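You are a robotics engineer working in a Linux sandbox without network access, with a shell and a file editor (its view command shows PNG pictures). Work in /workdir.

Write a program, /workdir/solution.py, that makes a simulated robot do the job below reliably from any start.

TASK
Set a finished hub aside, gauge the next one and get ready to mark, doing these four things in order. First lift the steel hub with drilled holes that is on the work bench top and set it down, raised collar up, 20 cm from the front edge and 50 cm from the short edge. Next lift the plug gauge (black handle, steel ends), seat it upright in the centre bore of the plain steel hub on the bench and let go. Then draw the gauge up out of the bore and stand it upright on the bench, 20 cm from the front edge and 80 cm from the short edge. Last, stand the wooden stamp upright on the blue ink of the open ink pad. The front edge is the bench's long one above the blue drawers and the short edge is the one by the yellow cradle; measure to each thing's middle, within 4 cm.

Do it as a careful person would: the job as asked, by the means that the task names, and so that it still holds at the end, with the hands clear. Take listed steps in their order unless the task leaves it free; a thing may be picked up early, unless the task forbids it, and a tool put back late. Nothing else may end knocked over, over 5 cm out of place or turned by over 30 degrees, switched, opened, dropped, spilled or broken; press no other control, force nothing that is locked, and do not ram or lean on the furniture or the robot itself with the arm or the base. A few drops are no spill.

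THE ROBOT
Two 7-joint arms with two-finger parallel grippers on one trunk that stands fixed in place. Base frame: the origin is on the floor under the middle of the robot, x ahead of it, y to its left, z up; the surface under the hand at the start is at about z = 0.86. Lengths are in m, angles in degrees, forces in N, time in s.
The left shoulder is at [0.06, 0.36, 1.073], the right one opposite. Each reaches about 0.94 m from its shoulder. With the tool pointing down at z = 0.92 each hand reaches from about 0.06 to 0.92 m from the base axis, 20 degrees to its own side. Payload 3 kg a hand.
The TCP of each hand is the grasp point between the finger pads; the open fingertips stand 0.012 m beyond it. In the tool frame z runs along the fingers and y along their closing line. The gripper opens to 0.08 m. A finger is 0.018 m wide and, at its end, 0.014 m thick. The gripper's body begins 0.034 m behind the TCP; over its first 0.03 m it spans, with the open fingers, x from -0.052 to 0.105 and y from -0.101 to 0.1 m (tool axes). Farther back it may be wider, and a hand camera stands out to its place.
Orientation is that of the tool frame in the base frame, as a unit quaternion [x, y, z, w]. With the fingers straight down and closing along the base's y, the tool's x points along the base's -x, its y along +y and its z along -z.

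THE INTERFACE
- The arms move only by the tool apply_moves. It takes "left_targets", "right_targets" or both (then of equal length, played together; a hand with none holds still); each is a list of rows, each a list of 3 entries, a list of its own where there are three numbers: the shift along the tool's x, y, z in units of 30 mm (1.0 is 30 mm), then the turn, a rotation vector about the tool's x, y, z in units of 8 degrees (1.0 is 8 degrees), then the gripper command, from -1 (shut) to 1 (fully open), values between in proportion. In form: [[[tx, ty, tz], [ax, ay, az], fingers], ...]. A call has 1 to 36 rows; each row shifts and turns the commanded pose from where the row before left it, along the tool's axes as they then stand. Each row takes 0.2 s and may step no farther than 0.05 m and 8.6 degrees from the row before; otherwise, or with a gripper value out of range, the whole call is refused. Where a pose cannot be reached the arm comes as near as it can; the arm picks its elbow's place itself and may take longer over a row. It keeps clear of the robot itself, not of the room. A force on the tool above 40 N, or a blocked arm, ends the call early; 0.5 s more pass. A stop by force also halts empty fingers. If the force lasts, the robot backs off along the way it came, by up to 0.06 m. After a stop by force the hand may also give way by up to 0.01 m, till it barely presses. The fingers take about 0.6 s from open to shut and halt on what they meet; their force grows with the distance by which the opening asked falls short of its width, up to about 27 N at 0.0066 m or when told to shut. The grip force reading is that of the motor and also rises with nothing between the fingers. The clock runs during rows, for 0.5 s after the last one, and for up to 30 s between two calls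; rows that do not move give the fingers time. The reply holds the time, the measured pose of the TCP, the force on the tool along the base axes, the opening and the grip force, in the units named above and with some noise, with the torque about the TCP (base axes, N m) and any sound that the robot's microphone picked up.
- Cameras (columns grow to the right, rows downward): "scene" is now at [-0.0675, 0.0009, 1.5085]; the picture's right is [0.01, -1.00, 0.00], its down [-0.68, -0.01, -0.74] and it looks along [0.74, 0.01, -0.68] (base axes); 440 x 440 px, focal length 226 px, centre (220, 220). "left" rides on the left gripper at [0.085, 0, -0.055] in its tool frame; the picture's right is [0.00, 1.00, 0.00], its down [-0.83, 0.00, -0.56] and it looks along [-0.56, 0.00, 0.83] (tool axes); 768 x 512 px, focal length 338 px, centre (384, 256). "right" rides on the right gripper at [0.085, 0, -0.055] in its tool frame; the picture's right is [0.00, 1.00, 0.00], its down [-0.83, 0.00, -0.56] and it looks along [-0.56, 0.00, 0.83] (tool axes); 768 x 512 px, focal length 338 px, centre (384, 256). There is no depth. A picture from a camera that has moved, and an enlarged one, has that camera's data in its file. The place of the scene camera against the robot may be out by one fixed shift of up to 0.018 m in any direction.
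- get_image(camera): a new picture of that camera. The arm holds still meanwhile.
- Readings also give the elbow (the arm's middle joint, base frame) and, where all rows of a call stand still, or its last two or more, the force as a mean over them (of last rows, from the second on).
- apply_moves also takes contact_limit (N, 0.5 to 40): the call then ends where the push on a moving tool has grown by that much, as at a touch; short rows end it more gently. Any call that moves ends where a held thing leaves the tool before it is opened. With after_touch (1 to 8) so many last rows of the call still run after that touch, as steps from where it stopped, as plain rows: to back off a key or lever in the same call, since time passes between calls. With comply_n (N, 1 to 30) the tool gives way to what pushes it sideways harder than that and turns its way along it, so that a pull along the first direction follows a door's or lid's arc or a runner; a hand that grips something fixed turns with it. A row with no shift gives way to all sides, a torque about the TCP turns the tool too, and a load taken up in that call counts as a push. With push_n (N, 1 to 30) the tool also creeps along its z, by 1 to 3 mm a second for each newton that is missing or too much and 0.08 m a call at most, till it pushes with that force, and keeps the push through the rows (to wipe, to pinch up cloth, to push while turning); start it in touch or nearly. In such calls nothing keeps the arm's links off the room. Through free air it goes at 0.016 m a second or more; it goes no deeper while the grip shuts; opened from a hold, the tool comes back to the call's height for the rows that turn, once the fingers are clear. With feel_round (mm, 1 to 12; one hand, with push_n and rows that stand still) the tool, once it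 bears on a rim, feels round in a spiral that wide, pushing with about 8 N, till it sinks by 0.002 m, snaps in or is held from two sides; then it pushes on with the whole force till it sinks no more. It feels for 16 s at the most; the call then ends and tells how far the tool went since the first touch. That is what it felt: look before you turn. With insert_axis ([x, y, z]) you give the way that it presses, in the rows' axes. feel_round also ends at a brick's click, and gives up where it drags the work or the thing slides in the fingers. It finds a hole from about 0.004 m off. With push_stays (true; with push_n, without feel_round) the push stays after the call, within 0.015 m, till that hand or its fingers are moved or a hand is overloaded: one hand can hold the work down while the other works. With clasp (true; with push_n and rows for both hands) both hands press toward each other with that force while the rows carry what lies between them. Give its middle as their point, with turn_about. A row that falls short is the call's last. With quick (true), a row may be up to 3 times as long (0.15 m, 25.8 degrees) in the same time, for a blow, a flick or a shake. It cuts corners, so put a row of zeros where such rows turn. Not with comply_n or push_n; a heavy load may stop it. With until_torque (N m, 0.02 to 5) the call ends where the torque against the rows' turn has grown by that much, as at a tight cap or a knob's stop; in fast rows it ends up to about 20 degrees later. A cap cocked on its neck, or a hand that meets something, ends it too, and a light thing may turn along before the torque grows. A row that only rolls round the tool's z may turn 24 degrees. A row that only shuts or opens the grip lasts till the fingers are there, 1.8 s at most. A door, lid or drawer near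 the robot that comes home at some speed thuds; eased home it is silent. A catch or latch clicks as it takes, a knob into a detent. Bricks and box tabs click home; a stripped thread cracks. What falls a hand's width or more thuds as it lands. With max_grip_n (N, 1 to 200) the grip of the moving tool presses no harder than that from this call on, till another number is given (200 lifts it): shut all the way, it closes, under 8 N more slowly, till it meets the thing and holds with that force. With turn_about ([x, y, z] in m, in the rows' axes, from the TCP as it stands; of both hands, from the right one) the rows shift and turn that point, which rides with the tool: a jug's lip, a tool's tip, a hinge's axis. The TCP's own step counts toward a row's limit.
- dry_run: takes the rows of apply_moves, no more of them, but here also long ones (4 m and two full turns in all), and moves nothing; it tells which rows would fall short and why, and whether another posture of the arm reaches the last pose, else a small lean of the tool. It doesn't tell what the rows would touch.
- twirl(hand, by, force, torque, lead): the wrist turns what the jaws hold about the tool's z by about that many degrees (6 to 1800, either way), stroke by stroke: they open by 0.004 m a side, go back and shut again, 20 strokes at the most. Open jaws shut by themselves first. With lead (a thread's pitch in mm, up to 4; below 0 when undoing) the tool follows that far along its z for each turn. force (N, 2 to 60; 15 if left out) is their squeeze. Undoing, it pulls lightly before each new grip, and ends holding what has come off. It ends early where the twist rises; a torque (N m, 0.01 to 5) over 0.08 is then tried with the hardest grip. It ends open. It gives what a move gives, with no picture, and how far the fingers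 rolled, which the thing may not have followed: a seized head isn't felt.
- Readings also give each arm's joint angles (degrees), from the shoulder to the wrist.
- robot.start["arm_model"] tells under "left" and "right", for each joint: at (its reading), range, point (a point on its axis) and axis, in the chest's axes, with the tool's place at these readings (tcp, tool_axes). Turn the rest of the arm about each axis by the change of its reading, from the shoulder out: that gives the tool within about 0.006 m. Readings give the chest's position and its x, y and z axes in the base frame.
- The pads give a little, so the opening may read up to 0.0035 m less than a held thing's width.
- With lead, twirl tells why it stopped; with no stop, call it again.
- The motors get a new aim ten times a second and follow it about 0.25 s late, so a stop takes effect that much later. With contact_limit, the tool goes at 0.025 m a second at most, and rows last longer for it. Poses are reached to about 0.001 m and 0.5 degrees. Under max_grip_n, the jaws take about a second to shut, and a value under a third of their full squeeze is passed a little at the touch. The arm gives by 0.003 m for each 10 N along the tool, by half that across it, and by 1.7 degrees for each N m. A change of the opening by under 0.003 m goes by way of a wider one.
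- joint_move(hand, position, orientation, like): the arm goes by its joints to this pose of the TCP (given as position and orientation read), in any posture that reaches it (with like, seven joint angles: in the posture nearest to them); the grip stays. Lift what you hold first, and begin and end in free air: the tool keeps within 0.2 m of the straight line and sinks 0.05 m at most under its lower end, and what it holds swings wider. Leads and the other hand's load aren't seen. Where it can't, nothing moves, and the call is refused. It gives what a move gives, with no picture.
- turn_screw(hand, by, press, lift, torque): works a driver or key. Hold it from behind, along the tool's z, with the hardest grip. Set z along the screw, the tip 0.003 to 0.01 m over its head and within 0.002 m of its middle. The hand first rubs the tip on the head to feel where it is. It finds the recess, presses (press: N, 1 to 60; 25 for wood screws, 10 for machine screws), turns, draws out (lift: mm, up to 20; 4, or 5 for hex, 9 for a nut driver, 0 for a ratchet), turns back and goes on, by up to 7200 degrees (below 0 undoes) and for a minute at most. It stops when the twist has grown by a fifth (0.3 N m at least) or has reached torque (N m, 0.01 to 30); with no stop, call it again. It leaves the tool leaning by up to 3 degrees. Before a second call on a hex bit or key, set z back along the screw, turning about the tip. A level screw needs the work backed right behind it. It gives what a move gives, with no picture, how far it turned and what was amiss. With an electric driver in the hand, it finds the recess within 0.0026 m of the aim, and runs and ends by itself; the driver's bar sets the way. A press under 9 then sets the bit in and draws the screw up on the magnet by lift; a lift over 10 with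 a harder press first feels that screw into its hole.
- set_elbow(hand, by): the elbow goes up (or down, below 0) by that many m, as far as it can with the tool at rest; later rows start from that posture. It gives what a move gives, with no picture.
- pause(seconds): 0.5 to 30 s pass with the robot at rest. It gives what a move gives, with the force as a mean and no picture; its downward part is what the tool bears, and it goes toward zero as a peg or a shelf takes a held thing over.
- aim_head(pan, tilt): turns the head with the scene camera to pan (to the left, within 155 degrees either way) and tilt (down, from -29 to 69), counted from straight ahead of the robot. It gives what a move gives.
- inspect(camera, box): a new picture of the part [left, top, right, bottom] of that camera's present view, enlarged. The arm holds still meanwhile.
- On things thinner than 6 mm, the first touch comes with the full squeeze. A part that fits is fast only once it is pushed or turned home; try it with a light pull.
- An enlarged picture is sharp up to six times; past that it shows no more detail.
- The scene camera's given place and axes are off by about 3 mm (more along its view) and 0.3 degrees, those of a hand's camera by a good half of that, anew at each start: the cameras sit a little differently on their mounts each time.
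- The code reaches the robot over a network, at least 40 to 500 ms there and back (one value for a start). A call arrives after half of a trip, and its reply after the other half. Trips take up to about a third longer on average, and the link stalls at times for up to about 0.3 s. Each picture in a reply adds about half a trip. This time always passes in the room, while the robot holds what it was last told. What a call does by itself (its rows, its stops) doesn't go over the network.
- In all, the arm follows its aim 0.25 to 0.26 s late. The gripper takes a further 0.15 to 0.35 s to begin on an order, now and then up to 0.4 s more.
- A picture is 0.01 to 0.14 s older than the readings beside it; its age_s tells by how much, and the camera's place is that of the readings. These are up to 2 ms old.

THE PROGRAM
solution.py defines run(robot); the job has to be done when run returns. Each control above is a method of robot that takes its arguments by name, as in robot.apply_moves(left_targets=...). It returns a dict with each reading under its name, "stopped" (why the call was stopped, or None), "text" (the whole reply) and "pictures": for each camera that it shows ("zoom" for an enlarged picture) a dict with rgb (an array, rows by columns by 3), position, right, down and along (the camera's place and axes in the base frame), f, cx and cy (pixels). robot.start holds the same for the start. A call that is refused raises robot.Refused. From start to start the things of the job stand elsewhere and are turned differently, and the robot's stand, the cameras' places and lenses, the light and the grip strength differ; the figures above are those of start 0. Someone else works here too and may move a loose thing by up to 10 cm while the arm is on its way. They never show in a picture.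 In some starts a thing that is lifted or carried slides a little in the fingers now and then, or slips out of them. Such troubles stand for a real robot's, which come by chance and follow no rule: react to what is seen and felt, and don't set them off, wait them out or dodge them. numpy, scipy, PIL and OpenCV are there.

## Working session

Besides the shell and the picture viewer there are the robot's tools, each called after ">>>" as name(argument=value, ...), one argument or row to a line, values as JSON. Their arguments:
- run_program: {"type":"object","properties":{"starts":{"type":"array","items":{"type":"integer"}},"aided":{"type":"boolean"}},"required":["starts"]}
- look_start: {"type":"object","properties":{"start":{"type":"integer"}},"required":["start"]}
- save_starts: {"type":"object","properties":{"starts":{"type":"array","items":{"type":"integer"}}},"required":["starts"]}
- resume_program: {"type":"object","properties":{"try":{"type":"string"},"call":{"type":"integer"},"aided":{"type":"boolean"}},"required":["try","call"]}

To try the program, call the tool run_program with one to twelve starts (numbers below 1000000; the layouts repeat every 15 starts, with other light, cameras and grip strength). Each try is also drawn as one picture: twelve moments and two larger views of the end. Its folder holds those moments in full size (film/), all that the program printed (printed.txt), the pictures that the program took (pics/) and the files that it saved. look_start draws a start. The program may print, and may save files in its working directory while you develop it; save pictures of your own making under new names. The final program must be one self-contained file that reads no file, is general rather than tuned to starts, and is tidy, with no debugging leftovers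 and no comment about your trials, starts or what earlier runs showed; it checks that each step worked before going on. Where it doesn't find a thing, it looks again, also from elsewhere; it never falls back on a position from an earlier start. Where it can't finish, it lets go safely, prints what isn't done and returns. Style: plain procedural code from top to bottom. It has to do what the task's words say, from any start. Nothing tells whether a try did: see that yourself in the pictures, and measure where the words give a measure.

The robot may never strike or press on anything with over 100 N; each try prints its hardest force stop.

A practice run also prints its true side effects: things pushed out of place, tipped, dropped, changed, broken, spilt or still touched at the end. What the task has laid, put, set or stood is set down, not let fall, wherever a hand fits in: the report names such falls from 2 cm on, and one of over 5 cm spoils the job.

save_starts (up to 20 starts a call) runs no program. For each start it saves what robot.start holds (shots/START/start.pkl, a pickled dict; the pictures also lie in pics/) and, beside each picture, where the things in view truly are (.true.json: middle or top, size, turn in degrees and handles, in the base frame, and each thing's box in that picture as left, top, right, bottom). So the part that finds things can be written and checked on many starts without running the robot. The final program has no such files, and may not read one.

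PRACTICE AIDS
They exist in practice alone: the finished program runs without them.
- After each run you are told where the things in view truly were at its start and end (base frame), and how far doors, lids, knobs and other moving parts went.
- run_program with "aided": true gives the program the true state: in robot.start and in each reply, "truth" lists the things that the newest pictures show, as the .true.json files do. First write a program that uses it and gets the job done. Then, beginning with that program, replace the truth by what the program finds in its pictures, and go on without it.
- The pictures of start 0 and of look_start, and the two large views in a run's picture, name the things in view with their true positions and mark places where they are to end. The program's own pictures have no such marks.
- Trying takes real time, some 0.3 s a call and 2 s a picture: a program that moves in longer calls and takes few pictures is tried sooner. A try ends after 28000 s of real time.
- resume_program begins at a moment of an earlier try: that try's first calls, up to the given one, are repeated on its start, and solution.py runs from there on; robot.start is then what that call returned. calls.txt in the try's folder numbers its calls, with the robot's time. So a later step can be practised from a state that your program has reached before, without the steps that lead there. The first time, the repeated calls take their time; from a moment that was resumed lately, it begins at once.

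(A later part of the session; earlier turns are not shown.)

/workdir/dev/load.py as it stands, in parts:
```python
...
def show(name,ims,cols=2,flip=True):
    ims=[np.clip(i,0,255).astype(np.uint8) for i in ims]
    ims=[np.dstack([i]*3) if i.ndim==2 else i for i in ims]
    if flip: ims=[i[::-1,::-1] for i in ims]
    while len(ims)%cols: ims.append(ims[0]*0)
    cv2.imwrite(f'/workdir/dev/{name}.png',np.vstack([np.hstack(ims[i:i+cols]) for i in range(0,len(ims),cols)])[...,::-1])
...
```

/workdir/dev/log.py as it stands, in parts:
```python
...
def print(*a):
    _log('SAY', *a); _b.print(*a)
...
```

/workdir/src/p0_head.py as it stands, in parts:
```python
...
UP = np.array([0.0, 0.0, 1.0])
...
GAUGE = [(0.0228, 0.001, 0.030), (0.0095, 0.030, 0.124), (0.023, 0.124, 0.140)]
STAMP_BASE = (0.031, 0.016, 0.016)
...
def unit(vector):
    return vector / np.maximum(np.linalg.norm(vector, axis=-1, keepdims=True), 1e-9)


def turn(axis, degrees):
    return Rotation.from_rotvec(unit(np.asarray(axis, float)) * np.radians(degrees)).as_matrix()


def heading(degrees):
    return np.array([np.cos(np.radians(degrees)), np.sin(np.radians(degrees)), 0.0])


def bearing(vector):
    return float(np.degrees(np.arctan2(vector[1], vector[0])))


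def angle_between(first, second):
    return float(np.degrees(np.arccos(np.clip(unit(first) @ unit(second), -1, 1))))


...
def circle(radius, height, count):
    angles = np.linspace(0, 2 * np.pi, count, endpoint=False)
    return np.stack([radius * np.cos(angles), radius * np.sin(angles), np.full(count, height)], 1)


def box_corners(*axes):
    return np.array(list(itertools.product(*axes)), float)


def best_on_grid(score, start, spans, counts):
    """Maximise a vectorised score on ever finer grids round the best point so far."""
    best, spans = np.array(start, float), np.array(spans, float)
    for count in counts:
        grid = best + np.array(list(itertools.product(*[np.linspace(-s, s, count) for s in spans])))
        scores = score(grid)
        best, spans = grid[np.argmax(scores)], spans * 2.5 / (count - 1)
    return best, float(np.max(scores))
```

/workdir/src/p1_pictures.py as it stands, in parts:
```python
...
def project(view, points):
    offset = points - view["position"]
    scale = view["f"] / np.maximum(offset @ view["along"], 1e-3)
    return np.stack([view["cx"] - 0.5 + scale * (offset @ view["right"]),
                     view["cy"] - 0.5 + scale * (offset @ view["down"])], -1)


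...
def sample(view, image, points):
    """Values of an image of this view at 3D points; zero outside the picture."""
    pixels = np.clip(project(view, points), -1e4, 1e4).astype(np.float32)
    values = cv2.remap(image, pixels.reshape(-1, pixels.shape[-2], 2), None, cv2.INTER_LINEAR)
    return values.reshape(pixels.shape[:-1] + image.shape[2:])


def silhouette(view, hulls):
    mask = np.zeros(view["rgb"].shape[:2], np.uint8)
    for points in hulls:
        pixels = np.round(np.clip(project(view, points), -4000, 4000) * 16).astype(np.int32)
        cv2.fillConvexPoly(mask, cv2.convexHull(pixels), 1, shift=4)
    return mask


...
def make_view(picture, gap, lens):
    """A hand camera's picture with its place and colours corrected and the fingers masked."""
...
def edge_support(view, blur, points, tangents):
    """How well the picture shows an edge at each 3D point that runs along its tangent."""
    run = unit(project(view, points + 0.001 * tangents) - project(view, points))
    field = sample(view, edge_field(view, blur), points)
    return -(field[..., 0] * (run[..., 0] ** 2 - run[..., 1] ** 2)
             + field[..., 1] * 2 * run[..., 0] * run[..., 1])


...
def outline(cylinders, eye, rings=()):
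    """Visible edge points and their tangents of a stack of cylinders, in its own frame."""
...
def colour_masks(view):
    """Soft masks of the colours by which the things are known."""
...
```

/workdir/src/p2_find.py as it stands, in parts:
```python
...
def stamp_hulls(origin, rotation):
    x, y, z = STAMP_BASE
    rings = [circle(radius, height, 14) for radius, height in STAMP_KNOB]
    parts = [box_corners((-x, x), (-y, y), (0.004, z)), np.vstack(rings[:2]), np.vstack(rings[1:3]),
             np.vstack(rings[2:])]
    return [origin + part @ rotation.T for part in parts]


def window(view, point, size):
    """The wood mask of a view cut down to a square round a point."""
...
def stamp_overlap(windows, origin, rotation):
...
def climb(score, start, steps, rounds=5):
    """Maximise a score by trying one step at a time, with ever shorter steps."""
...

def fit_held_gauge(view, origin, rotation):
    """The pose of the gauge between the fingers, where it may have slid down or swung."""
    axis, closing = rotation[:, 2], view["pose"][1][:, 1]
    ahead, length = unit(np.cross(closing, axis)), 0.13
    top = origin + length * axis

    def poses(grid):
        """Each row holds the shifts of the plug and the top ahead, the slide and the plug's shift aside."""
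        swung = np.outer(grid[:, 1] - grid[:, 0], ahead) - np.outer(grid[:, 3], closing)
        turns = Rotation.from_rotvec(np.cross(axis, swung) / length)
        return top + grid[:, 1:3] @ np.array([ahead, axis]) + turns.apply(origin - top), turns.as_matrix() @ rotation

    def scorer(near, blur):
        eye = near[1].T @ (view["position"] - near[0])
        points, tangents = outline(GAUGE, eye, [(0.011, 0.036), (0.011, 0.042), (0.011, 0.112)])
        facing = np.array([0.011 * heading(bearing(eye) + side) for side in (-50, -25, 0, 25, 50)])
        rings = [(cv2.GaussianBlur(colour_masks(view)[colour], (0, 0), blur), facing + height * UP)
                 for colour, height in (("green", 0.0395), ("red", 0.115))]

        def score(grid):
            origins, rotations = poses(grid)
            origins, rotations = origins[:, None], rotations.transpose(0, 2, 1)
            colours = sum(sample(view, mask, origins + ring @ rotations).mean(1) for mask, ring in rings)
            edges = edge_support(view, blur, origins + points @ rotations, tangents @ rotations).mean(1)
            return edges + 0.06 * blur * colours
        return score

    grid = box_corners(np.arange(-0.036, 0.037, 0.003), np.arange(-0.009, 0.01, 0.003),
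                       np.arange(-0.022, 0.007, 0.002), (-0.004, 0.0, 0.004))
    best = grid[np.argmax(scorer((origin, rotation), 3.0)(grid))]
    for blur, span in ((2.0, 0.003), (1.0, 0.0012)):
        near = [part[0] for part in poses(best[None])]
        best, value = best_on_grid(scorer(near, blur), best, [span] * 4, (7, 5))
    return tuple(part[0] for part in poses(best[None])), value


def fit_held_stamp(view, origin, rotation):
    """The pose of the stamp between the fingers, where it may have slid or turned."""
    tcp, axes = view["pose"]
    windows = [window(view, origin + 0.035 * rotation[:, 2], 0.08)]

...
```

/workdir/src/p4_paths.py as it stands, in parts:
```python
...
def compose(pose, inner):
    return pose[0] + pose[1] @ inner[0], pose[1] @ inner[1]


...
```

```bash
cd /workdir && cat runs/026_start2/log.txt | cut -c1-170
```

```text
SURVEY {'drilled hub': ([0.657, 0.221], 1.0, 0.45), 'plain hub': ([0.651, -0.141], 1.0, 0.48), 'gauge': ([0.885, -0.098], 1.0, np.float64(1.33)), 'stamp': ([0.337, -0.239
PLAN drilled hub left cost 1.5 lean 0 cam 167 q[ 10  25   3 113  -2  42   1]
   #14 t=46.2 r n=16  [ 378.3 -561.3 1251. ] F[-0.1  0.4 -0.5] gap 80.2 N0  
   #15 t=50.8 l n=20  [658.4 221.9 971.9] F[-0.2 -0.7 -1.1] gap 80.0 N0  
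  SEE v09 drilled hub [0.6572 0.2223 0.86  ] moved 1.2 score 0.49 err [ 0.2 -0.7]
   #17 t=53.0 l n=5  [656.4 221.2 926.8] F[ 0.9  1.2 -0.7] gap 80.0 N0  
  SEE v10 drilled hub [0.6573 0.2227 0.86  ] moved 0.4 score 0.37 err [ 0.3 -0.3]
   #19 t=55.4 l n=1  [656.4 221.2 927. ] F[-0.2 -0.2  0.1] gap 0.3 N28  
   #20 t=58.0 l n=8 8 [656.5 222.  888. ] F[-1.5 -0.1 -0.3] gap 0.3 N28  
   #21 t=63.6 l n=1  [657.2 222.8 888.9] F[-0.1  0.6  2.4] gap 14.4 N0  
   #22 t=66.6 l n=12  [656.8 223.2 930. ] F[ -0.7   0.5 -29.3] gap 14.4 N0  
   #23 t=67.7 l n=0  [656.7 223.7 930. ] F[  0.    0.2 -29.7] gap 14.4 N0  
   #25 t=72.1 l n=16  [418.5 316.8 933. ] F[ -1.   -0.4 -29.6] gap 14.4 N0  
   #26 t=73.1 l n=2  [418.5 316.5 932.7] F[  0.    0.  -29.5] gap 14.4 N0  
   #27 t=76.6 l n=15 22 [421.7 316.8 888.9] F[-8.   0.9 -5.3] gap 14.0 N0 STOP stopped in row 12 (left hand): the force on the tool passed its limit at 40 N (the readings
SAY Trying to set the drilled hub aside: stopped in row 12 (left hand): the force on the tool passed its limit at 40 N (the readings are from after the stop); the command
   #28 t=78.5 l n=36 22 [422.1 316.8 888.9] F[-7.2  1.  -4.8] gap 14.0 N0 TOUCH7 
   #29 t=80.4 l n=1  [421.5 317.2 888.9] F[-1.7  0.  -0.1] gap 0.1 N32  
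   #30 t=81.4 l n=2  [421.5 317.2 888.9] F[ 0.4 -0.1  0.1] gap 0.1 N32  
   #31 t=84.2 l n=11  [421.3 316.8 983.7] F[-0.6  0.3  1. ] gap 0.1 N32  
   #32 t=85.8 l n=1  [421.3 316.8 983.8] F[0.  0.1 0.1] gap 79.7 N0  
   #33 t=89.8 l n=17  [ 381.2  560.7 1248.4] F[-0.1 -0.8  0.4] gap 79.7 N0  
      TRUTH drilled steel hub ([0.657, 0.223, 0.877], 36.0, 0) -> ([0.422, 0.317, 0.877], 37.0, 0)
SURVEY {'drilled hub': ([0.423, 0.315], 1.0, 0.65), 'plain hub': ([0.651, -0.141], 1.0, 0.47), 'gauge': ([0.885, -0.098], 1.0, np.float64(1.34)), 'stamp': ([0.337, -0.239
PLAN drilled hub right cost 0.0 lean 0 cam -118 q[ 41  58  35  64 -32  67  13]
   #47 t=133.3 l n=12  [ 380.8  560.6 1249.1] F[-0.1  1.2 -0.3] gap 79.7 N0  
   #48 t=139.8 r n=29  [420.  313.2 971.4] F[ 0.6 -0.4  0.2] gap 80.2 N0  
  SEE v19 drilled hub [0.4218 0.3166 0.86  ] moved 1.7 score 0.45 err [-0.2 -0.4]
   #50 t=142.0 r n=5  [422.7 318.7 926.6] F[-0.6  0.4 -1.2] gap 80.2 N0  
  SEE v20 drilled hub [0.4222 0.3164 0.86  ] moved 0.4 score 0.34 err [ 0.2 -0.6]
   #52 t=144.2 r n=1  [422.7 318.6 926.6] F[ 0.  -0.1  0.1] gap 0.0 N20  
   #53 t=146.8 r n=8 8 [421.6 316.1 890.5] F[0.4 0.3 0.2] gap 0.0 N20  
   #54 t=152.4 r n=1  [421.7 316.2 890.5] F[0.1 0.1 0. ] gap 16.8 N0  
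   #55 t=161.3 r n=12  [421.7 316.3 934.9] F[ -0.6  -0.2 -29. ] gap 16.8 N0  
   #56 t=162.4 r n=0  [420.8 315.9 933.8] F[  0.3   0.2 -29.7] gap 16.8 N0  
   #58 t=168.3 r n=3  [419.1 316.1 933.1] F[  0.6  -1.2 -28.6] gap 17.4 N0  
   #59 t=171.8 r n=2  [419.1 316.2 933.3] F[  0.    0.  -29.5] gap 17.4 N0  
   #60 t=176.5 r n=15 22 [419.5 315.9 890.6] F[-3.5 -8.7 10.9] gap 17.5 N0  
SAY Trying to set the drilled hub aside: nothing bears the drilled hub
   #61 t=178.4 r n=36 22 [420.4 317.7 890.5] F[-3.1 -6.1 -2.9] gap 16.7 N0 STOP stopped in row 7 (right hand): the force on the tool passed its limit at 40 N (the reading
SAY While setting down: stopped in row 7 (right hand): the force on the tool passed its limit at 40 N (the readings are from after the stop); the commanded pose is now th
   #62 t=180.0 r n=1  [420.3 317.2 890.2] F[-0.4  0.1  0. ] gap 0.0 N29  
   #63 t=181.0 r n=2  [420.2 317.2 890. ] F[ 0.2 -0.1  0. ] gap 0.0 N29  
   #64 t=183.8 r n=11  [421.1 316.7 986.4] F[-0.2 -0.6 -0.2] gap 0.0 N29  
   #65 t=185.3 r n=1  [421.1 316.7 986.3] F[-0.2 -0.  -0. ] gap 79.8 N0  
   #66 t=193.1 r n=36  [ 380.9 -553.6 1251.4] F[ 0.3 -0.2 -0.2] gap 79.8 N0  
   #67 t=194.1 r n=2  [ 380.3 -562.2 1251.9] F[ 0.  -0.4  0. ] gap 79.8 N0  
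SURVEY {'plain hub': ([0.651, -0.141], 1.0, 0.47), 'gauge': ([0.885, -0.098], 1.0, np.float64(1.33)), 'stamp': ([0.337, -0.239], 1.0, 0.98), 'ink': ([0.358, -0.372], 1.0,
      dry: right hand would fall short: row 13, 14, 15, 16, 17, 18, 19, 20, 21, 22, 23, 24, 25, 26, 27, 28, 29, 30, 31, 32, 33, 34 (row 13: the arm would meet the other a
      dry: right hand would fall short: row 13, 14, 15, 16, 17, 18, 19, 20, 21, 22, 23, 24, 25, 26, 27, 28, 29, 30, 31, 32, 33, 34 (row 13: the arm would meet the other a
      dry: right hand would fall short: row 13, 14, 15, 16, 17, 18, 19, 20, 21, 22, 23, 24, 25, 26, 27, 28, 29, 30, 31, 32, 33, 34 (row 13: the arm would meet the other a
      dry: right hand would fall short: row 13, 14, 15, 16, 17, 18, 19, 20, 21, 22, 23, 24, 25, 26, 27, 28, 29, 30, 31, 32, 33, 34 (row 13: the arm would meet the other a
      dry: right hand would fall short: row 14, 15, 16, 17, 18, 19, 20, 21, 22, 23, 24, 25, 26, 27, 28, 29, 30, 31, 32, 33, 34 (row 14: the arm would meet the other arm; 
      dry: right hand would fall short: row 13, 14, 15, 16, 17, 18, 19, 20, 21, 22, 23, 24, 25, 26, 27, 28, 29, 30, 31, 32, 33, 34 (row 13: the arm would meet the other a
PLAN drilled hub left cost 2.9 lean 0 cam 173 q[ -4 -11  11 163   4  28  -3]
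   #99 t=274.0 r n=12  [ 382.1 -560.1 1252.4] F[0.2 0.2 0.3] gap 79.8 N0  
   #100 t=278.3 l n=17  [420.5 317.8 967. ] F[-0.1  0.2 -0.3] gap 79.7 N0  
  SEE v37 drilled hub [0.4208 0.3177 0.86  ] moved 0.5 score 0.46 err [-0.2 -0.3]
   #102 t=280.2 l n=4  [421.4 318.4 926.2] F[-0.6  0.1  0.4] gap 79.7 N0  
  SEE v38 drilled hub [0.4202 0.3181 0.86  ] moved 0.6 score 0.35 err [-0.8  0.1]
   #104 t=282.2 l n=1  [421.4 318.3 926.2] F[-0.   0.2  0.1] gap 0.0 N28  
   #105 t=284.8 l n=8 8 [422.3 318.1 892.3] F[ 0.6 -0.3 -0.2] gap 0.0 N28  
   #106 t=290.4 l n=1  [422.1 318.  892.4] F[-0.2  0.  -0. ] gap 13.0 N0  
   #107 t=294.2 l n=12  [422.  318.2 936.8] F[ -1.4   1.2 -28.5] gap 13.1 N0  
   #108 t=295.3 l n=0  [422.1 317.9 936.8] F[  0.   -0.1 -29.4] gap 13.1 N0  
   #110 t=300.6 l n=3  [421.3 316.1 936.6] F[  0.4   0.5 -29.4] gap 12.9 N0  
   #111 t=302.9 l n=2  [421.4 316.2 936.2] F[  0.   -0.1 -29.4] gap 12.9 N0  
   #112 t=306.7 l n=15 22 [423.6 316.  892.4] F[ 2.1  1.8 -1.6] gap 13.5 N0 TOUCH14 
   #113 t=307.9 l n=1  [421.6 315.7 892.5] F[1.6 0.2 0.1] gap 0.2 N32  
   #114 t=309.0 l n=2  [421.6 315.8 892.4] F[-0.1  0.   0. ] gap 0.2 N31  
   #115 t=311.8 l n=11  [421.  314.4 987.1] F[0.6 0.2 0.9] gap 0.2 N32  
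   #116 t=313.2 l n=1  [421.1 314.4 987.1] F[ 0.  -0.1 -0. ] gap 80.3 N0  
      TRUTH drilled steel hub ([0.421, 0.318, 0.877], 38.0, 0) -> ([0.422, 0.316, 0.877], 37.0, 0)
  SEE v39 drilled hub [0.4227 0.3155 0.86  ] moved 2.7 score 0.52 err [ 0.7 -0.5]
PLAN gauge right cost 2.3 lean 30 cam -147 q[ 14  53   5  59   7  39 -21]
PLAN gauge right cost 2.3 lean 30 cam -147 q[ 14  53   5  59   7  39 -21]
   #120 t=323.4 l n=17  [ 378.2  559.8 1248.4] F[ 0.8  0.1 -0.1] gap 80.3 N0  
   #121 t=329.5 r n=27  [ 832.  -129.5 1099.7] F[-0.2 -0.1 -0.1] gap 79.8 N0  
  SEE v40 gauge [ 0.8867 -0.0992  0.86  ] moved 2.3 score 1.41 err [-1.3 -1.2]
   #123 t=332.1 r n=6  [ 864.6 -114.  1032.5] F[0.2 0.8 0.5] gap 79.8 N0  
  SEE v41 gauge [ 0.8876 -0.0966  0.86  ] moved 2.7 score 1.32 err [-0.4  1.4]
   #125 t=336.6 r n=10 8 [887.9 -97.5 990.8] F[-0.3 -0.9 -0.4] gap 79.8 N0  
   #126 t=338.6 r n=1  [888.2 -97.9 990.9] F[ 0.3 -0.1  0.1] gap 45.8 N41  
   #128 t=342.3 r n=13  [ 742.  -126.8 1037.1] F[ 0.3 -0.2 -7.8] gap 45.8 N41  
   #129 t=345.3 r n=12  [ 649.5 -221.1 1036.1] F[ 0.8  1.1 -8.5] gap 45.8 N41  
      TRUTH bore plug gauge ([0.888, -0.098, 0.93], -170.0, 0) -> ([0.649, -0.221, 0.975], -170.0, 0)
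  HELD v42 gauge shift [-1.5 -1.  -0.2] tilt 0.3 err [-0.8 -1.3  1.8] ([0.649, -0.221, 0.975], -170.0, 0)
  SEE v42 plain hub [ 0.652  -0.1413  0.86  ] moved 1.3 score 0.26 err [-1.  -1.3]
  BORE [ 653.  -139.4  860. ] err [-0.   0.6]
   #131 t=349.5 r n=2  [ 649.5 -221.  1036.1] F[ 0.6  0.1 -8.7] gap 45.8 N41  
   #132 t=353.7 r n=8 4 [ 653.7 -138.3 1031.6] F[-0.6  0.4 -7.7] gap 45.8 N41  
   #133 t=354.7 r n=2 4 [ 654.1 -139.2 1027.7] F[-0.5 -0.3 -7.7] gap 45.8 N41  
   #134 t=359.4 r n=21 10 [ 653.1 -139.6  991. ] F[-0.5 -1.1 -5.5] gap 45.8 N41 TOUCH21 
   #135 t=360.6 r n=1  [ 653.2 -139.7  991.2] F[-0.5 -0.4 -1.4] gap 79.8 N0  
   #136 t=361.6 r n=2  [ 653.2 -139.7  991. ] F[-0.5  0.3 -0. ] gap 79.8 N0  
   #137 t=365.3 r n=15  [ 601.2 -173.8 1112.9] F[-0.1 -0.2  0.1] gap 79.8 N0  
      TRUTH bore plug gauge ([0.649, -0.221, 0.975], -170.0, 0) -> ([0.653, -0.14, 0.93], -170.0, 0)
  SEE v43 gauge [ 0.6536 -0.1397  0.86  ] moved 0.7 score 1.40 err [0.6 0.3]
PLAN gauge right cost 0.0 lean 20 cam -160 q[  2  13  18 122  -9  26   6]
   #140 t=372.9 r n=11  [ 618.6 -152.8 1089.7] F[-0.5  0.6  0.4] gap 79.8 N0  
  SEE v44 gauge [ 0.6519 -0.1404  0.86  ] moved 1.9 score 1.45 err [-1.1 -0.4]
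   #142 t=375.1 r n=5  [ 634.5 -146.  1035.1] F[ 0.7 -1.   0.7] gap 79.8 N0  
  SEE v45 gauge [ 0.6534 -0.1394  0.86  ] moved 1.8 score 1.43 err [0.4 0.6]
   #144 t=378.8 r n=10 8 [ 655.3 -139.7  989.3] F[-0.5  0.1 -1.4] gap 79.8 N0  
   #145 t=380.8 r n=1  [ 655.4 -139.4  989.4] F[0.4 0.1 0.1] gap 45.9 N41  
   #146 t=386.0 r n=23 20 [ 655.4 -139.4 1035.7] F[ 0.  -0.3 -7.9] gap 45.9 N40  
      TRUTH bore plug gauge ([0.653, -0.14, 0.93], -170.0, 0) -> ([0.651, -0.14, 0.976], -170.0, 2)
  HELD v46 gauge shift [-0.4  0.1  0. ] tilt 2.0 err [0.7 0.1 0.6] ([0.651, -0.14, 0.976], -170.0, 2)
   #148 t=390.3 r n=2  [ 652.1 -137.9 1036.1] F[-1.  -0.6 -8.1] gap 45.9 N41  
   #150 t=395.4 r n=20  [ 423.3   17.3 1013.9] F[ 0.2 -0.3 -7.7] gap 45.9 N41  
      TRUTH bore plug gauge ([0.651, -0.14, 0.976], -170.0, 2) -> ([0.422, 0.016, 0.955], -170.0, 0)
  HELD v47 gauge shift [-0.1  0.4 -0. ] tilt 0.1 err [-0.2  0.4 -0.1] ([0.422, 0.016, 0.955], -170.0, 0)
   #152 t=399.3 r n=2  [ 422.6   17.3 1014. ] F[-0.3  0.1 -7.6] gap 45.9 N41  
   #153 t=401.5 r n=9 5 [422.5  17.4 989.5] F[ 0.   0.7 -6.4] gap 45.9 N41 TOUCH6 
   #154 t=402.8 r n=1  [422.5  17.4 989.6] F[ 0.1 -0.2 -1.2] gap 80.0 N0  
   #155 t=403.8 r n=2  [422.4  17.4 989.5] F[-0.1 -0.   0.1] gap 80.0 N0  
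   #156 t=407.2 r n=14  [ 388.     5.4 1105.6] F[-0.2 -0.2  0.1] gap 80.0 N0  
      TRUTH bore plug gauge ([0.422, 0.016, 0.955], -170.0, 0) -> ([0.421, 0.017, 0.93], -170.0, 0)
  SEE v48 gauge [0.4197 0.0164 0.86  ] moved 0.5 score 1.49 err [-1.3 -0.6]
      dry: left hand would fall short: row 10, 11, 12, 13, 14, 15, 16, 17, 18, 19, 20, 21, 22, 23, 24, 25, 26, 27, 28, 29, 30, 31, 32, 33, 34 (row 10: the arm would meet 
      dry: left hand would fall short: row 9, 10, 11, 12, 13, 14, 15, 16, 17, 18, 19, 20, 21, 22, 23, 24, 25, 26, 27, 28, 29, 30, 31, 32, 33, 34 (row 9: the arm would mee
      dry: left hand would fall short: row 10, 11, 12, 13, 14, 15, 16, 17, 18, 19, 20, 21, 22, 23, 24, 25, 26, 27, 28, 29, 30, 31, 32, 33, 34 (row 10: the arm would meet 
      dry: left hand would fall short: row 9, 10, 11, 12, 13, 14, 15, 16, 17, 18, 19, 20, 21, 22, 23, 24, 25, 26, 27, 28, 29, 30, 31, 32, 33, 34 (row 9: the arm would mee
      dry: left hand would fall short: row 9, 10, 11, 12, 13, 14, 15, 16, 17, 18, 19, 20, 21, 22, 23, 24, 25, 26, 27, 28, 29, 30, 31, 32, 33, 34 (row 9: the arm would mee
      dry: left hand would fall short: row 10, 11, 12, 13, 14, 15, 16, 17, 18, 19, 20, 21, 22, 23, 24, 25, 26, 27, 28, 29, 30, 31, 32, 33, 34 (row 10: the arm would meet 
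PLAN stamp right cost 7.7 lean 30 cam -51 q[  53  -26  -46  165   11   48 -125]
   #165 t=418.3 r n=36  [ 375.8 -287.9 1069.8] F[-0.5 -0.4 -0.1] gap 80.0 N0  
   #166 t=419.5 r n=3  [ 375.3 -287.7 1027. ] F[0.3 0.1 0. ] gap 80.0 N0  
  SEE v49 stamp [ 0.3386 -0.2401  0.86  ] moved 1.7 score 0.93 err [ 0.6 -0.1]
   #168 t=422.1 r n=6  [ 355.2 -260.4  966.8] F[ 0.2 -0.7 -0.5] gap 80.0 N0  
  SEE v50 stamp [ 0.3374 -0.2399  0.86  ] moved 1.3 score 0.93 err [-0.6  0.1]
   #170 t=426.3 r n=11 8 [ 337.2 -240.4  917. ] F[-0.5  0.3  0.5] gap 80.0 N0  
   #171 t=427.8 r n=1  [ 337.3 -240.4  917.1] F[-0.2 -0.3  0.1] gap 29.9 N41  
   #173 t=434.7 r n=30  [ 357.5 -374.   948. ] F[-0.6  0.  -1.6] gap 29.9 N41  
      TRUTH rubber stamp ([0.338, -0.24, 0.899], -26.0, 0) -> ([0.358, -0.374, 0.93], 63.0, 1)
  HELD v51 stamp shift [-15.2  -8.7  -6.3] tilt 7.9 err [-10.7  -5.7  -9. ] ([0.358, -0.374, 0.93], 63.0, 1)
  SEE v51 ink [ 0.3574 -0.3743  0.874 ] moved 2.5 score 0.68 err [ 1.4 -0.3]
   #175 t=437.1 r n=3  [ 364.1 -371.6  956.6] F[-0.1 -0.5  0.1] gap 29.9 N40  
   #176 t=439.1 r n=7 3 [ 365.6 -370.9  934.8] F[0.3 0.6 0.4] gap 29.9 N41 TOUCH6 
   #177 t=440.7 r n=1  [ 365.6 -371.7  934.8] F[0.  0.  0.2] gap 79.8 N0  
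   #178 t=441.7 r n=2  [ 365.6 -371.7  934.8] F[-0.  -0.2  0.3] gap 79.8 N0  
   #179 t=445.1 r n=14  [ 397.6 -348.1 1053.2] F[-0.9  0.2 -0.2] gap 79.8 N0  
      TRUTH rubber stamp ([0.358, -0.374, 0.93], 63.0, 1) -> ([0.367, -0.369, 0.913], 63.0, 0)
   #181 t=453.9 r n=36  [ 385.1 -505.6 1224.4] F[ 0.7 -0.1 -1.1] gap 79.8 N0  
   #182 t=458.1 r n=18  [ 381.4 -560.3 1249.2] F[0.4 0.2 0.9] gap 79.8 N0  
SAY All four steps are done.
CPU 204
END t 458.1 calls 182 pics 52
```

```bash
cd /workdir && cat > dev/t12.py <<'EOF'
exec(open('/workdir/dev/load.py').read())
for f in ['026_start1/v23','026_start2/v51','026_start3/v23']:
    d=pickle.load(open(f'/workdir/runs/{f}.pkl','rb'))
    v=make_view(d['picture'],d['gap'],d['lens'])
    o,R=compose(v['pose'],d['held']['pose'])
    W=[window(v,o+0.035*R[:,2],0.08)]
    print(f,'prior',stamp_overlap(W,o,R),'fit',fit_held_stamp(v,o,R)[1], 'err',(o+0.039*R[:,2]-d['truth']['rubber stamp'][0])*1000)
ims=[]
for f in ['026_start1/v23','026_start2/v51','026_start3/v23']:
    d=pickle.load(open(f'/workdir/runs/{f}.pkl','rb'))
    v=make_view(d['picture'],d['gap'],d['lens'])
    o,R=compose(v['pose'],d['held']['pose'])
    c=project(v,o+0.035*R[:,2]).astype(int); sl=np.s_[max(c[1]-150,0):max(c[1]-150,0)+260,c[0]-130:c[0]+130]
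    s=silhouette(v,stamp_hulls(o,R))
    im=v['image'].copy(); e=cv2.morphologyEx(s,cv2.MORPH_GRADIENT,np.ones((2,2)))>0; im[e]=(0,255,0)
    ims+= [cv2.resize(im[sl],None,fx=1.6,fy=1.6), cv2.resize((colour_masks(v)['wood']*200+55*v['free'])[sl],None,fx=1.6,fy=1.6)]
show('t12',ims[0::2]+ims[1::2],3,False)
EOF
python3 dev/t12.py
```

```text
026_start1/v23 prior 0.8968713283538818 fit 0.9387434644699096 err [0.0391 1.1173 0.1027]
026_start2/v51 prior 0.7234429121017456 fit 0.8724544472694397 err [ 0.1509 -0.2296 -2.3578]
026_start3/v23 prior 0.8683028221130371 fit 0.9212546510696411 err [-1.0425  0.3    -0.2399]
```

View /workdir/dev/t12.png

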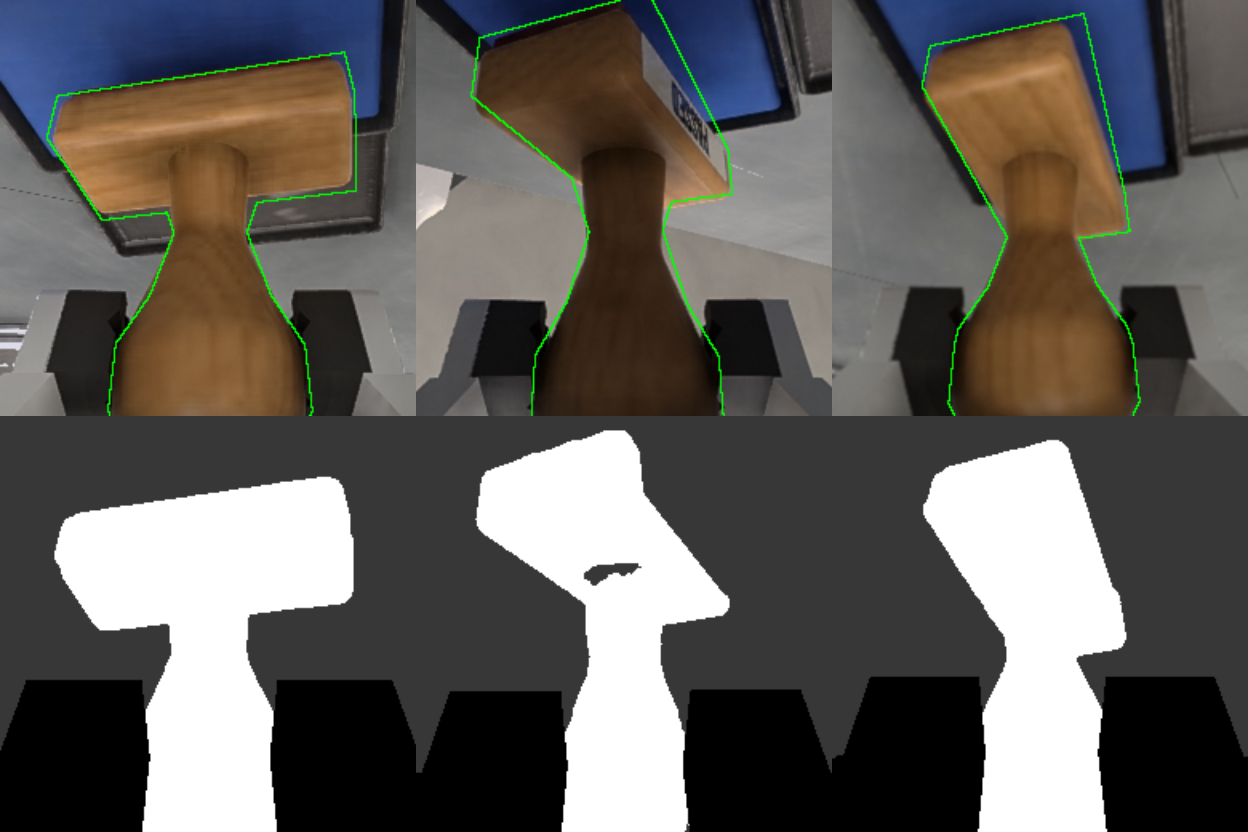

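```bash
cd /workdir && python3 - <<'EOF'
import re
p='src/p2_find.py'; s=open(p).read()
i=s.index('def fit_held_gauge(')
s=s[:i]+'''def fit_held_gauge(view, origin, rotation):
    """The pose of the gauge between the fingers, where it may have slid down or swung.

    One view tells a slight swing poorly, so the known axis is kept unless it is clearly wrong.
    """
    axis, closing = rotation[:, 2], view["pose"][1][:, 1]
    ahead, length = unit(np.cross(closing, axis)), 0.13
    top = origin + length * axis

    def poses(grid):
        """Each row holds the shifts ahead, along the axis and aside, and the plug's swing ahead."""
        turns = Rotation.from_rotvec(np.outer(grid[:, 3], np.cross(ahead, axis)) / length)
        return (top + grid[:, :3] @ np.array([ahead, axis, closing]) + turns.apply(origin - top),
                turns.as_matrix() @ rotation)

    def scorer(near, blur):
        eye = near[1].T @ (view["position"] - near[0])
        points, tangents = outline(GAUGE, eye, [(0.011, 0.036), (0.011, 0.042), (0.011, 0.112)])
        facing = np.array([0.011 * heading(bearing(eye) + side) for side in (-50, -25, 0, 25, 50)])
        rings = [(cv2.GaussianBlur(colour_masks(view)[colour], (0, 0), blur), facing + height * UP)
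                 for colour, height in (("green", 0.0395), ("red", 0.115))]

        def score(grid):
            origins, rotations = poses(grid)
            origins, rotations = origins[:, None], rotations.transpose(0, 2, 1)
            colours = sum(sample(view, mask, origins + ring @ rotations).mean(1) for mask, ring in rings)
            edges = edge_support(view, blur, origins + points @ rotations, tangents @ rotations).mean(1)
            return edges + 0.06 * blur * colours
        return score

    fits = []
    for swing_span in (0.0, 0.039):
        grid = box_corners(np.arange(-0.009, 0.01, 0.003), np.arange(-0.022, 0.007, 0.002), (0.0,),
                           np.arange(-swing_span, swing_span + 0.001, 0.003))
        best = grid[np.argmax(scorer((origin, rotation), 3.0)(grid))]
        for blur, span in ((2.0, 0.003), (1.0, 0.0012)):
            near = [part[0] for part in poses(best[None])]
            best, value = best_on_grid(scorer(near, blur), best, (span, span, span / 2, min(span, swing_span)), (7, 5))
        fits.append((best, value))
    best, value = fits[1] if abs(fits[1][0][3]) > 0.005 and fits[1][1] > 1.05 * fits[0][1] else fits[0]
    return tuple(part[0] for part in poses(best[None])), value


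def fit_held_stamp(view, origin, rotation):
    """The pose of the stamp between the fingers, where it may have slid down or turned.

    The sides of its base bear a label, so they count neither for nor against a pose.
    """
    tcp, axes = view["pose"]
    part = window(view, origin + 0.035 * rotation[:, 2], 0.08)
    x, y, z = STAMP_BASE
    top = box_corners((0.001 - x, x - 0.001), (0.001 - y, y - 0.001), (z,))

    def pose(x):
        swung = turn(axes[:, 1], x[0]) @ turn(rotation[:, 2], x[1])
        return tcp + swung @ (origin - tcp + 0.001 * x[2] * rotation[:, 2]), swung @ rotation

    def score(x):
        place, turned = pose(x)
        hulls = stamp_hulls(place, turned)
        core = silhouette(part, [place + top @ turned.T] + hulls[1:]) * part["free"]
        stray = part["wood"] * (1 - silhouette(part, hulls))
        return (core * part["wood"]).sum() / (core.sum() + stray.sum() + 1) - 0.002 * np.abs(x).sum()

    start = max(box_corners(range(-40, 41, 8), (0,), (0, -5, -10)), key=score)
    best, value = climb(score, start, (4, 6, 2), 4)
    return pose(best), value
'''
open(p,'w').write(s)
p='src/p0_head.py'; s=open(p).read()
s=s.replace("np.linspace(-s, s, count) for s in spans","np.unique(np.linspace(-s, s, count)) for s in spans")
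open(p,'w').write(s)
EOF
cat > dev/t13.py <<'EOF'
exec(open('/workdir/dev/load.py').read())
np.set_printoptions(precision=1)
rng=np.random.default_rng(0)
for f in ['026_start1/v23','026_start2/v51','026_start3/v23']:
    d=pickle.load(open(f'/workdir/runs/{f}.pkl','rb'))
    v=make_view(d['picture'],d['gap'],d['lens'])
    o,R=compose(v['pose'],d['held']['pose']); tcp,ax=v['pose']
    for tilt,spin,sl in ((0,0,0),(10,0,0),(-20,0,5),(0,20,0),(0,0,8),(15,-15,4)):
        S=turn(ax[:,1],tilt)@turn(R[:,2],spin)
        (o2,R2),val=fit_held_stamp(v,tcp+S@(o-tcp+0.001*sl*R[:,2]),S@R)
        print(f,(tilt,spin,sl),round(val,2),'err',(o2-o)*1000,np.degrees(Rotation.from_matrix(R2@R.T).as_rotvec()))
for f in ['026_start1/v14','026_start1/v18','026_start2/v42','026_start2/v46','026_start3/v14','026_start3/v18','026_start4/v14']+sorted(x[14:-4] for x in glob.glob('/workdir/runs/022_start*/v14.pkl')):
    d=pickle.load(open(f'/workdir/runs/{f}.pkl','rb'))
    if not d['held'] or d['held']['name']!='gauge': continue
    v=make_view(d['picture'],d['gap'],d['lens'])
    o,R=d['held']['pose']; a=R[:,2]; b=unit(a*(1,0,1)); S=turn(np.cross(a,b),angle_between(a,b)); top=o+0.129*a
    o,R=compose(v['pose'],(top*(1,0,1)-0.129*b,S@R)); tcp,ax=v['pose']; tr=d['truth']['bore plug gauge']
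    print(f,'prior err',(o+0.07*R[:,2]-tr[0])*1000,'tilt',np.degrees(R[:2,2]),tr[2])
    for tilt,sl in ((0,0),(1.5,0),(3,0),(-3,0),(5,8),(-10,4)):
        S=turn(ax[:,1],tilt); t0=time.time()
        (o2,R2),val=fit_held_gauge(v,tcp+S@(o-tcp+0.001*sl*R[:,2])*(1 if not sl else 1)- (0.001*sl*R[:,2]*0),S@R)
        print('    ',(tilt,sl),round(val,2),'shift',(o2-o)*1000,np.degrees(Rotation.from_matrix(R2@R.T).as_rotvec()),'err',(o2+0.07*R2[:,2]-tr[0])*1000, round(time.time()-t0,1))
EOF
python3 dev/t13.py
```

```text
026_start1/v23 (0, 0, 0) 0.94 err [ 0.3  0.5 -1.5] [ 0.4 -0.3 -0. ]
026_start1/v23 (10, 0, 0) 0.92 err [ 0.3  0.5 -1.5] [ 0.4 -0.3 -0. ]
026_start1/v23 (-20, 0, 5) 0.9 err [ 0.9  1.4 -1.7] [ 1.3 -0.8 -0. ]
026_start1/v23 (0, 20, 0) 0.9 err [ 0.6  0.9 -1.5] [ 0.8 -0.6  2. ]
026_start1/v23 (0, 0, 8) 0.93 err [ 0.3  0.5 -1.5] [ 0.4 -0.3 -0. ]
026_start1/v23 (15, -15, 4) 0.88 err [-0.6 -0.9 -1.5] [ -0.9   0.5 -12. ]
026_start2/v51 (0, 0, 0) 0.82 err [-8.3 -6.4 -3.6] [-5.2  7.9  9. ]
026_start2/v51 (10, 0, 0) 0.8 err [-8.3 -6.4 -3.6] [-5.2  7.9  9. ]
026_start2/v51 (-20, 0, 5) 0.82 err [-11.8  -9.   -5.3] [-7.  10.9  9.8]
026_start2/v51 (0, 20, 0) 0.84 err [-9.  -6.8 -5. ] [-4.7  8.8 18.5]
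026_start2/v51 (0, 0, 8) 0.81 err [-8.3 -6.4 -3.6] [-5.2  7.9  9. ]
026_start2/v51 (15, -15, 4) 0.7 err [11.9  9.1  3. ] [ 10.4 -10.8 -12.7]
026_start3/v23 (0, 0, 0) 0.93 err [-0.4  2.6 -1.2] [2.5 0.3 1.5]
026_start3/v23 (10, 0, 0) 0.91 err [-0.4  2.6 -1.2] [2.5 0.3 1.5]
026_start3/v23 (-20, 0, 5) 0.89 err [-0.5  3.7 -1.4] [3.5 0.4 3. ]
026_start3/v23 (0, 20, 0) 0.9 err [-0.7  4.8 -2.8] [4.5 0.4 7.3]
026_start3/v23 (0, 0, 8) 0.91 err [-0.4  2.6 -1.2] [2.5 0.3 1.5]
026_start3/v23 (15, -15, 4) 0.86 err [-0.4  2.6 -1.2] [2.5 0.3 1.5]
026_start1/v14 prior err [-1.6 -0.7 -1.2] tilt [0. 0.] 0
     (0, 0) 0.51 shift [1.  1.2 1.7] [0. 0. 0.] err [-0.5  0.5  0.5] 0.9
     (1.5, 0) 0.52 shift [0.1 0.5 1.7] [-0.7  1.3 -0. ] err [0.2 0.7 0.4] 0.5
     (3, 0) 0.47 shift [-0.5  0.3  0.8] [-1.5  2.6 -0. ] err [ 1.2  1.4 -0.5] 0.6
     (-3, 0) 0.52 shift [0.2 0.6 1.8] [-0.6  1.1 -0. ] err [-0.1  0.6  0.6] 0.5
     (5, 8) 0.52 shift [0.2 0.6 1.7] [-0.6  1.1 -0. ] err [0.1 0.7 0.5] 0.5
     (-10, 4) 0.52 shift [0.6 0.8 1.7] [-0.6  1.  -0. ] err [0.3 0.8 0.4] 0.5
026_start1/v18 prior err [ 0.2  0.5 -1.5] tilt [0.1 0.1] 0
     (0, 0) 0.45 shift [-1.7  0.4  3.8] [0. 0. 0.] err [-1.5  0.9  2.2] 0.6
     (1.5, 0) 0.47 shift [-1.1 -0.9  1.6] [-0.3  1.5 -0. ] err [ 0.9 -0.1  0.1] 0.5
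     (3, 0) 0.44 shift [-3.6 -1.4  2. ] [-0.6  2.9 -0. ] err [ 0.1 -0.2  0.4] 0.5
     (-3, 0) 0.48 shift [-1.6  0.1  6.5] [ 0.6 -2.9  0. ] err [-5.  -0.1  4.9] 0.5
     (5, 8) 0.48 shift [ 0.4 -0.5  1.4] [-0.2  0.9 -0. ] err [ 1.7  0.2 -0.1] 0.5
     (-10, 4) 0.48 shift [ 0.7 -0.5  1.3] [-0.2  0.9 -0. ] err [ 2.   0.2 -0.2] 0.5
026_start2/v42 prior err [ 0.6 -0.4  2. ] tilt [-0.2  0.2] 0
     (0, 0) 0.42 shift [-1.1  1.4 -1.9] [-1.2  1.9 -0. ] err [1.8 2.5 0. ] 0.6
     (1.5, 0) 0.46 shift [-1.6 -0.8  3.6] [ 2.1 -3.2  0. ] err [-5.  -3.7  5.4] 0.5
     (3, 0) 0.45 shift [-1.5 -0.7  3.5] [ 2.1 -3.3  0. ] err [-4.9 -3.6  5.3] 0.5
     (-3, 0) 0.44 shift [-1.8 -0.7  3. ] [ 1.6 -2.5  0. ] err [-4.3 -3.1  4.8] 0.5
     (5, 8) 0.41 shift [-4.2 -0.3 -2.3] [-2.7  4.2 -0. ] err [ 1.5  2.6 -0.6] 0.5
     (-10, 4) 0.42 shift [-1.3  0.1  1.1] [ 0.8 -1.3  0. ] err [-2.3 -1.3  3. ] 0.5
026_start2/v46 prior err [1.8 0.4 0.6] tilt [ 2.5 -0.2] 2
     (0, 0) 0.53 shift [-0.9  0.4 -0.1] [0. 0. 0.] err [0.9 0.8 0.5] 0.6
     (1.5, 0) 0.49 shift [-0.7  0.4 -1.4] [-0.5  1.4  0. ] err [ 2.8  1.5 -0.9] 0.5
     (3, 0) 0.53 shift [-0.9  0.3  0.1] [ 0.1 -0.4 -0. ] err [0.4 0.5 0.7] 0.5
     (-3, 0) 0.53 shift [-0.9  0.4 -0. ] [ 0.1 -0.2 -0. ] err [0.6 0.7 0.6] 0.5
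     (5, 8) 0.53 shift [-0.8  0.3  0.2] [ 0.2 -0.6 -0. ] err [0.2 0.4 0.8] 0.5
     (-10, 4) 0.53 shift [-0.7  0.5  0. ] [ 0.1 -0.4 -0. ] err [0.6 0.7 0.6] 0.6
026_start3/v14 prior err [-2.7  0.7 -0.1] tilt [ 0.2 -0.1] 0
     (0, 0) 0.47 shift [ 2.2 -1.5  0.2] [0. 0. 0.] err [-0.6 -0.8  0.1] 0.7
     (1.5, 0) 0.47 shift [ 0.5 -0.9  0.3] [0.6 1.4 0. ] err [-0.6 -0.9  0.2] 0.5
     (3, 0) 0.41 shift [ 2.8 -1.8 -2.1] [1.2 2.7 0. ] err [ 3.4 -2.6 -2.4] 0.6
     (-3, 0) 0.48 shift [ 0.5 -0.5  6.1] [-1.2 -2.7 -0. ] err [-5.6  1.8  5.9] 0.6
     (5, 8) 0.48 shift [ 1.3 -1.3  0.3] [0.4 1.  0. ] err [-0.2 -1.1  0.2] 0.5
     (-10, 4) 0.48 shift [ 1.3 -1.2  0.4] [0.4 0.9 0. ] err [-0.3 -1.   0.2] 0.5
026_start3/v18 prior err [-0.6  0.5  0. ] tilt [ 0.2 -0.1] 0
     (0, 0) 0.46 shift [-0.2 -0.8 -0.4] [0. 0. 0.] err [-0.8 -0.4 -0.4] 0.6
     (1.5, 0) 0.46 shift [-0.8 -0.6 -0.6] [ 0.7  1.3 -0. ] err [ 0.3 -1.  -0.6] 0.5
     (3, 0) 0.43 shift [-2.   0.  -2.1] [ 1.4  2.7 -0. ] err [ 0.6 -1.2 -2.2] 0.5
     (-3, 0) 0.5 shift [-1.9  0.9  5.7] [-1.4 -2.7  0. ] err [-5.8  3.   5.7] 0.5
     (5, 8) 0.47 shift [-0.5 -0.6 -0.8] [ 0.5  1.  -0. ] err [ 0.1 -0.8 -0.8] 0.5
     (-10, 4) 0.47 shift [-0.4 -0.7 -0.8] [ 0.5  1.  -0. ] err [ 0.2 -0.8 -0.8] 0.5
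026_start4/v14 prior err [-1.3 -0.3 -0.4] tilt [-0.2 -0.3] 0
     (0, 0) 0.4 shift [ 1.3 -0.2  0. ] [0. 0. 0.] err [-0.  -0.5 -0.4] 0.7
     (1.5, 0) 0.42 shift [ 2.6 -0.1 -0.9] [-1.   1.1  0. ] err [ 2.6  0.9 -1.3] 0.5
     (3, 0) 0.41 shift [ 2.5 -0.2 -1.9] [-2.1  2.1  0. ] err [ 3.8  2.  -2.4] 0.5
     (-3, 0) 0.41 shift [ 0.2 -1.   5.2] [ 2.1 -2.1 -0. ] err [-3.8 -3.8  4.7] 0.5
     (5, 8) 0.43 shift [ 2.7  0.  -0.3] [-0.6  0.6  0. ] err [ 2.1  0.5 -0.7] 0.5
     (-10, 4) 0.43 shift [ 2.7  0.  -0.5] [-0.7  0.7  0. ] err [ 2.2  0.6 -0.9] 0.5
```

```bash
cd /workdir && cat > dev/t14.py <<'EOF'
exec(open('/workdir/dev/load.py').read())
ims=[]
for f in ['026_start1/v14','026_start2/v42','026_start3/v14']:
    d=pickle.load(open(f'/workdir/runs/{f}.pkl','rb'))
    v=make_view(d['picture'],d['gap'],d['lens']); tr=d['truth']['bore plug gauge']
    o=np.array(tr[0])-0.07*UP; R=np.eye(3)
    pts,_=outline(GAUGE,v['position']-o,[(0.011, 0.036), (0.011, 0.042), (0.011, 0.112)])
    c=project(v,o+0.06*UP).astype(int); x0,y0=c[0]-70,c[1]-90
    im=cv2.resize(np.clip(v['image'][y0:y0+230,x0:x0+140]*1.3,0,255),None,fx=3.6,fy=3.6,interpolation=cv2.INTER_CUBIC)
    for p in project(v,o+pts): cv2.circle(im,tuple(np.round((p-(x0,y0)+0.5)*3.6-0.5).astype(int)),1,(255,255,0),-1)
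    ims.append(im)
show('t14',ims,3,False)
EOF
python3 dev/t14.py
```

```text
(no output)
```

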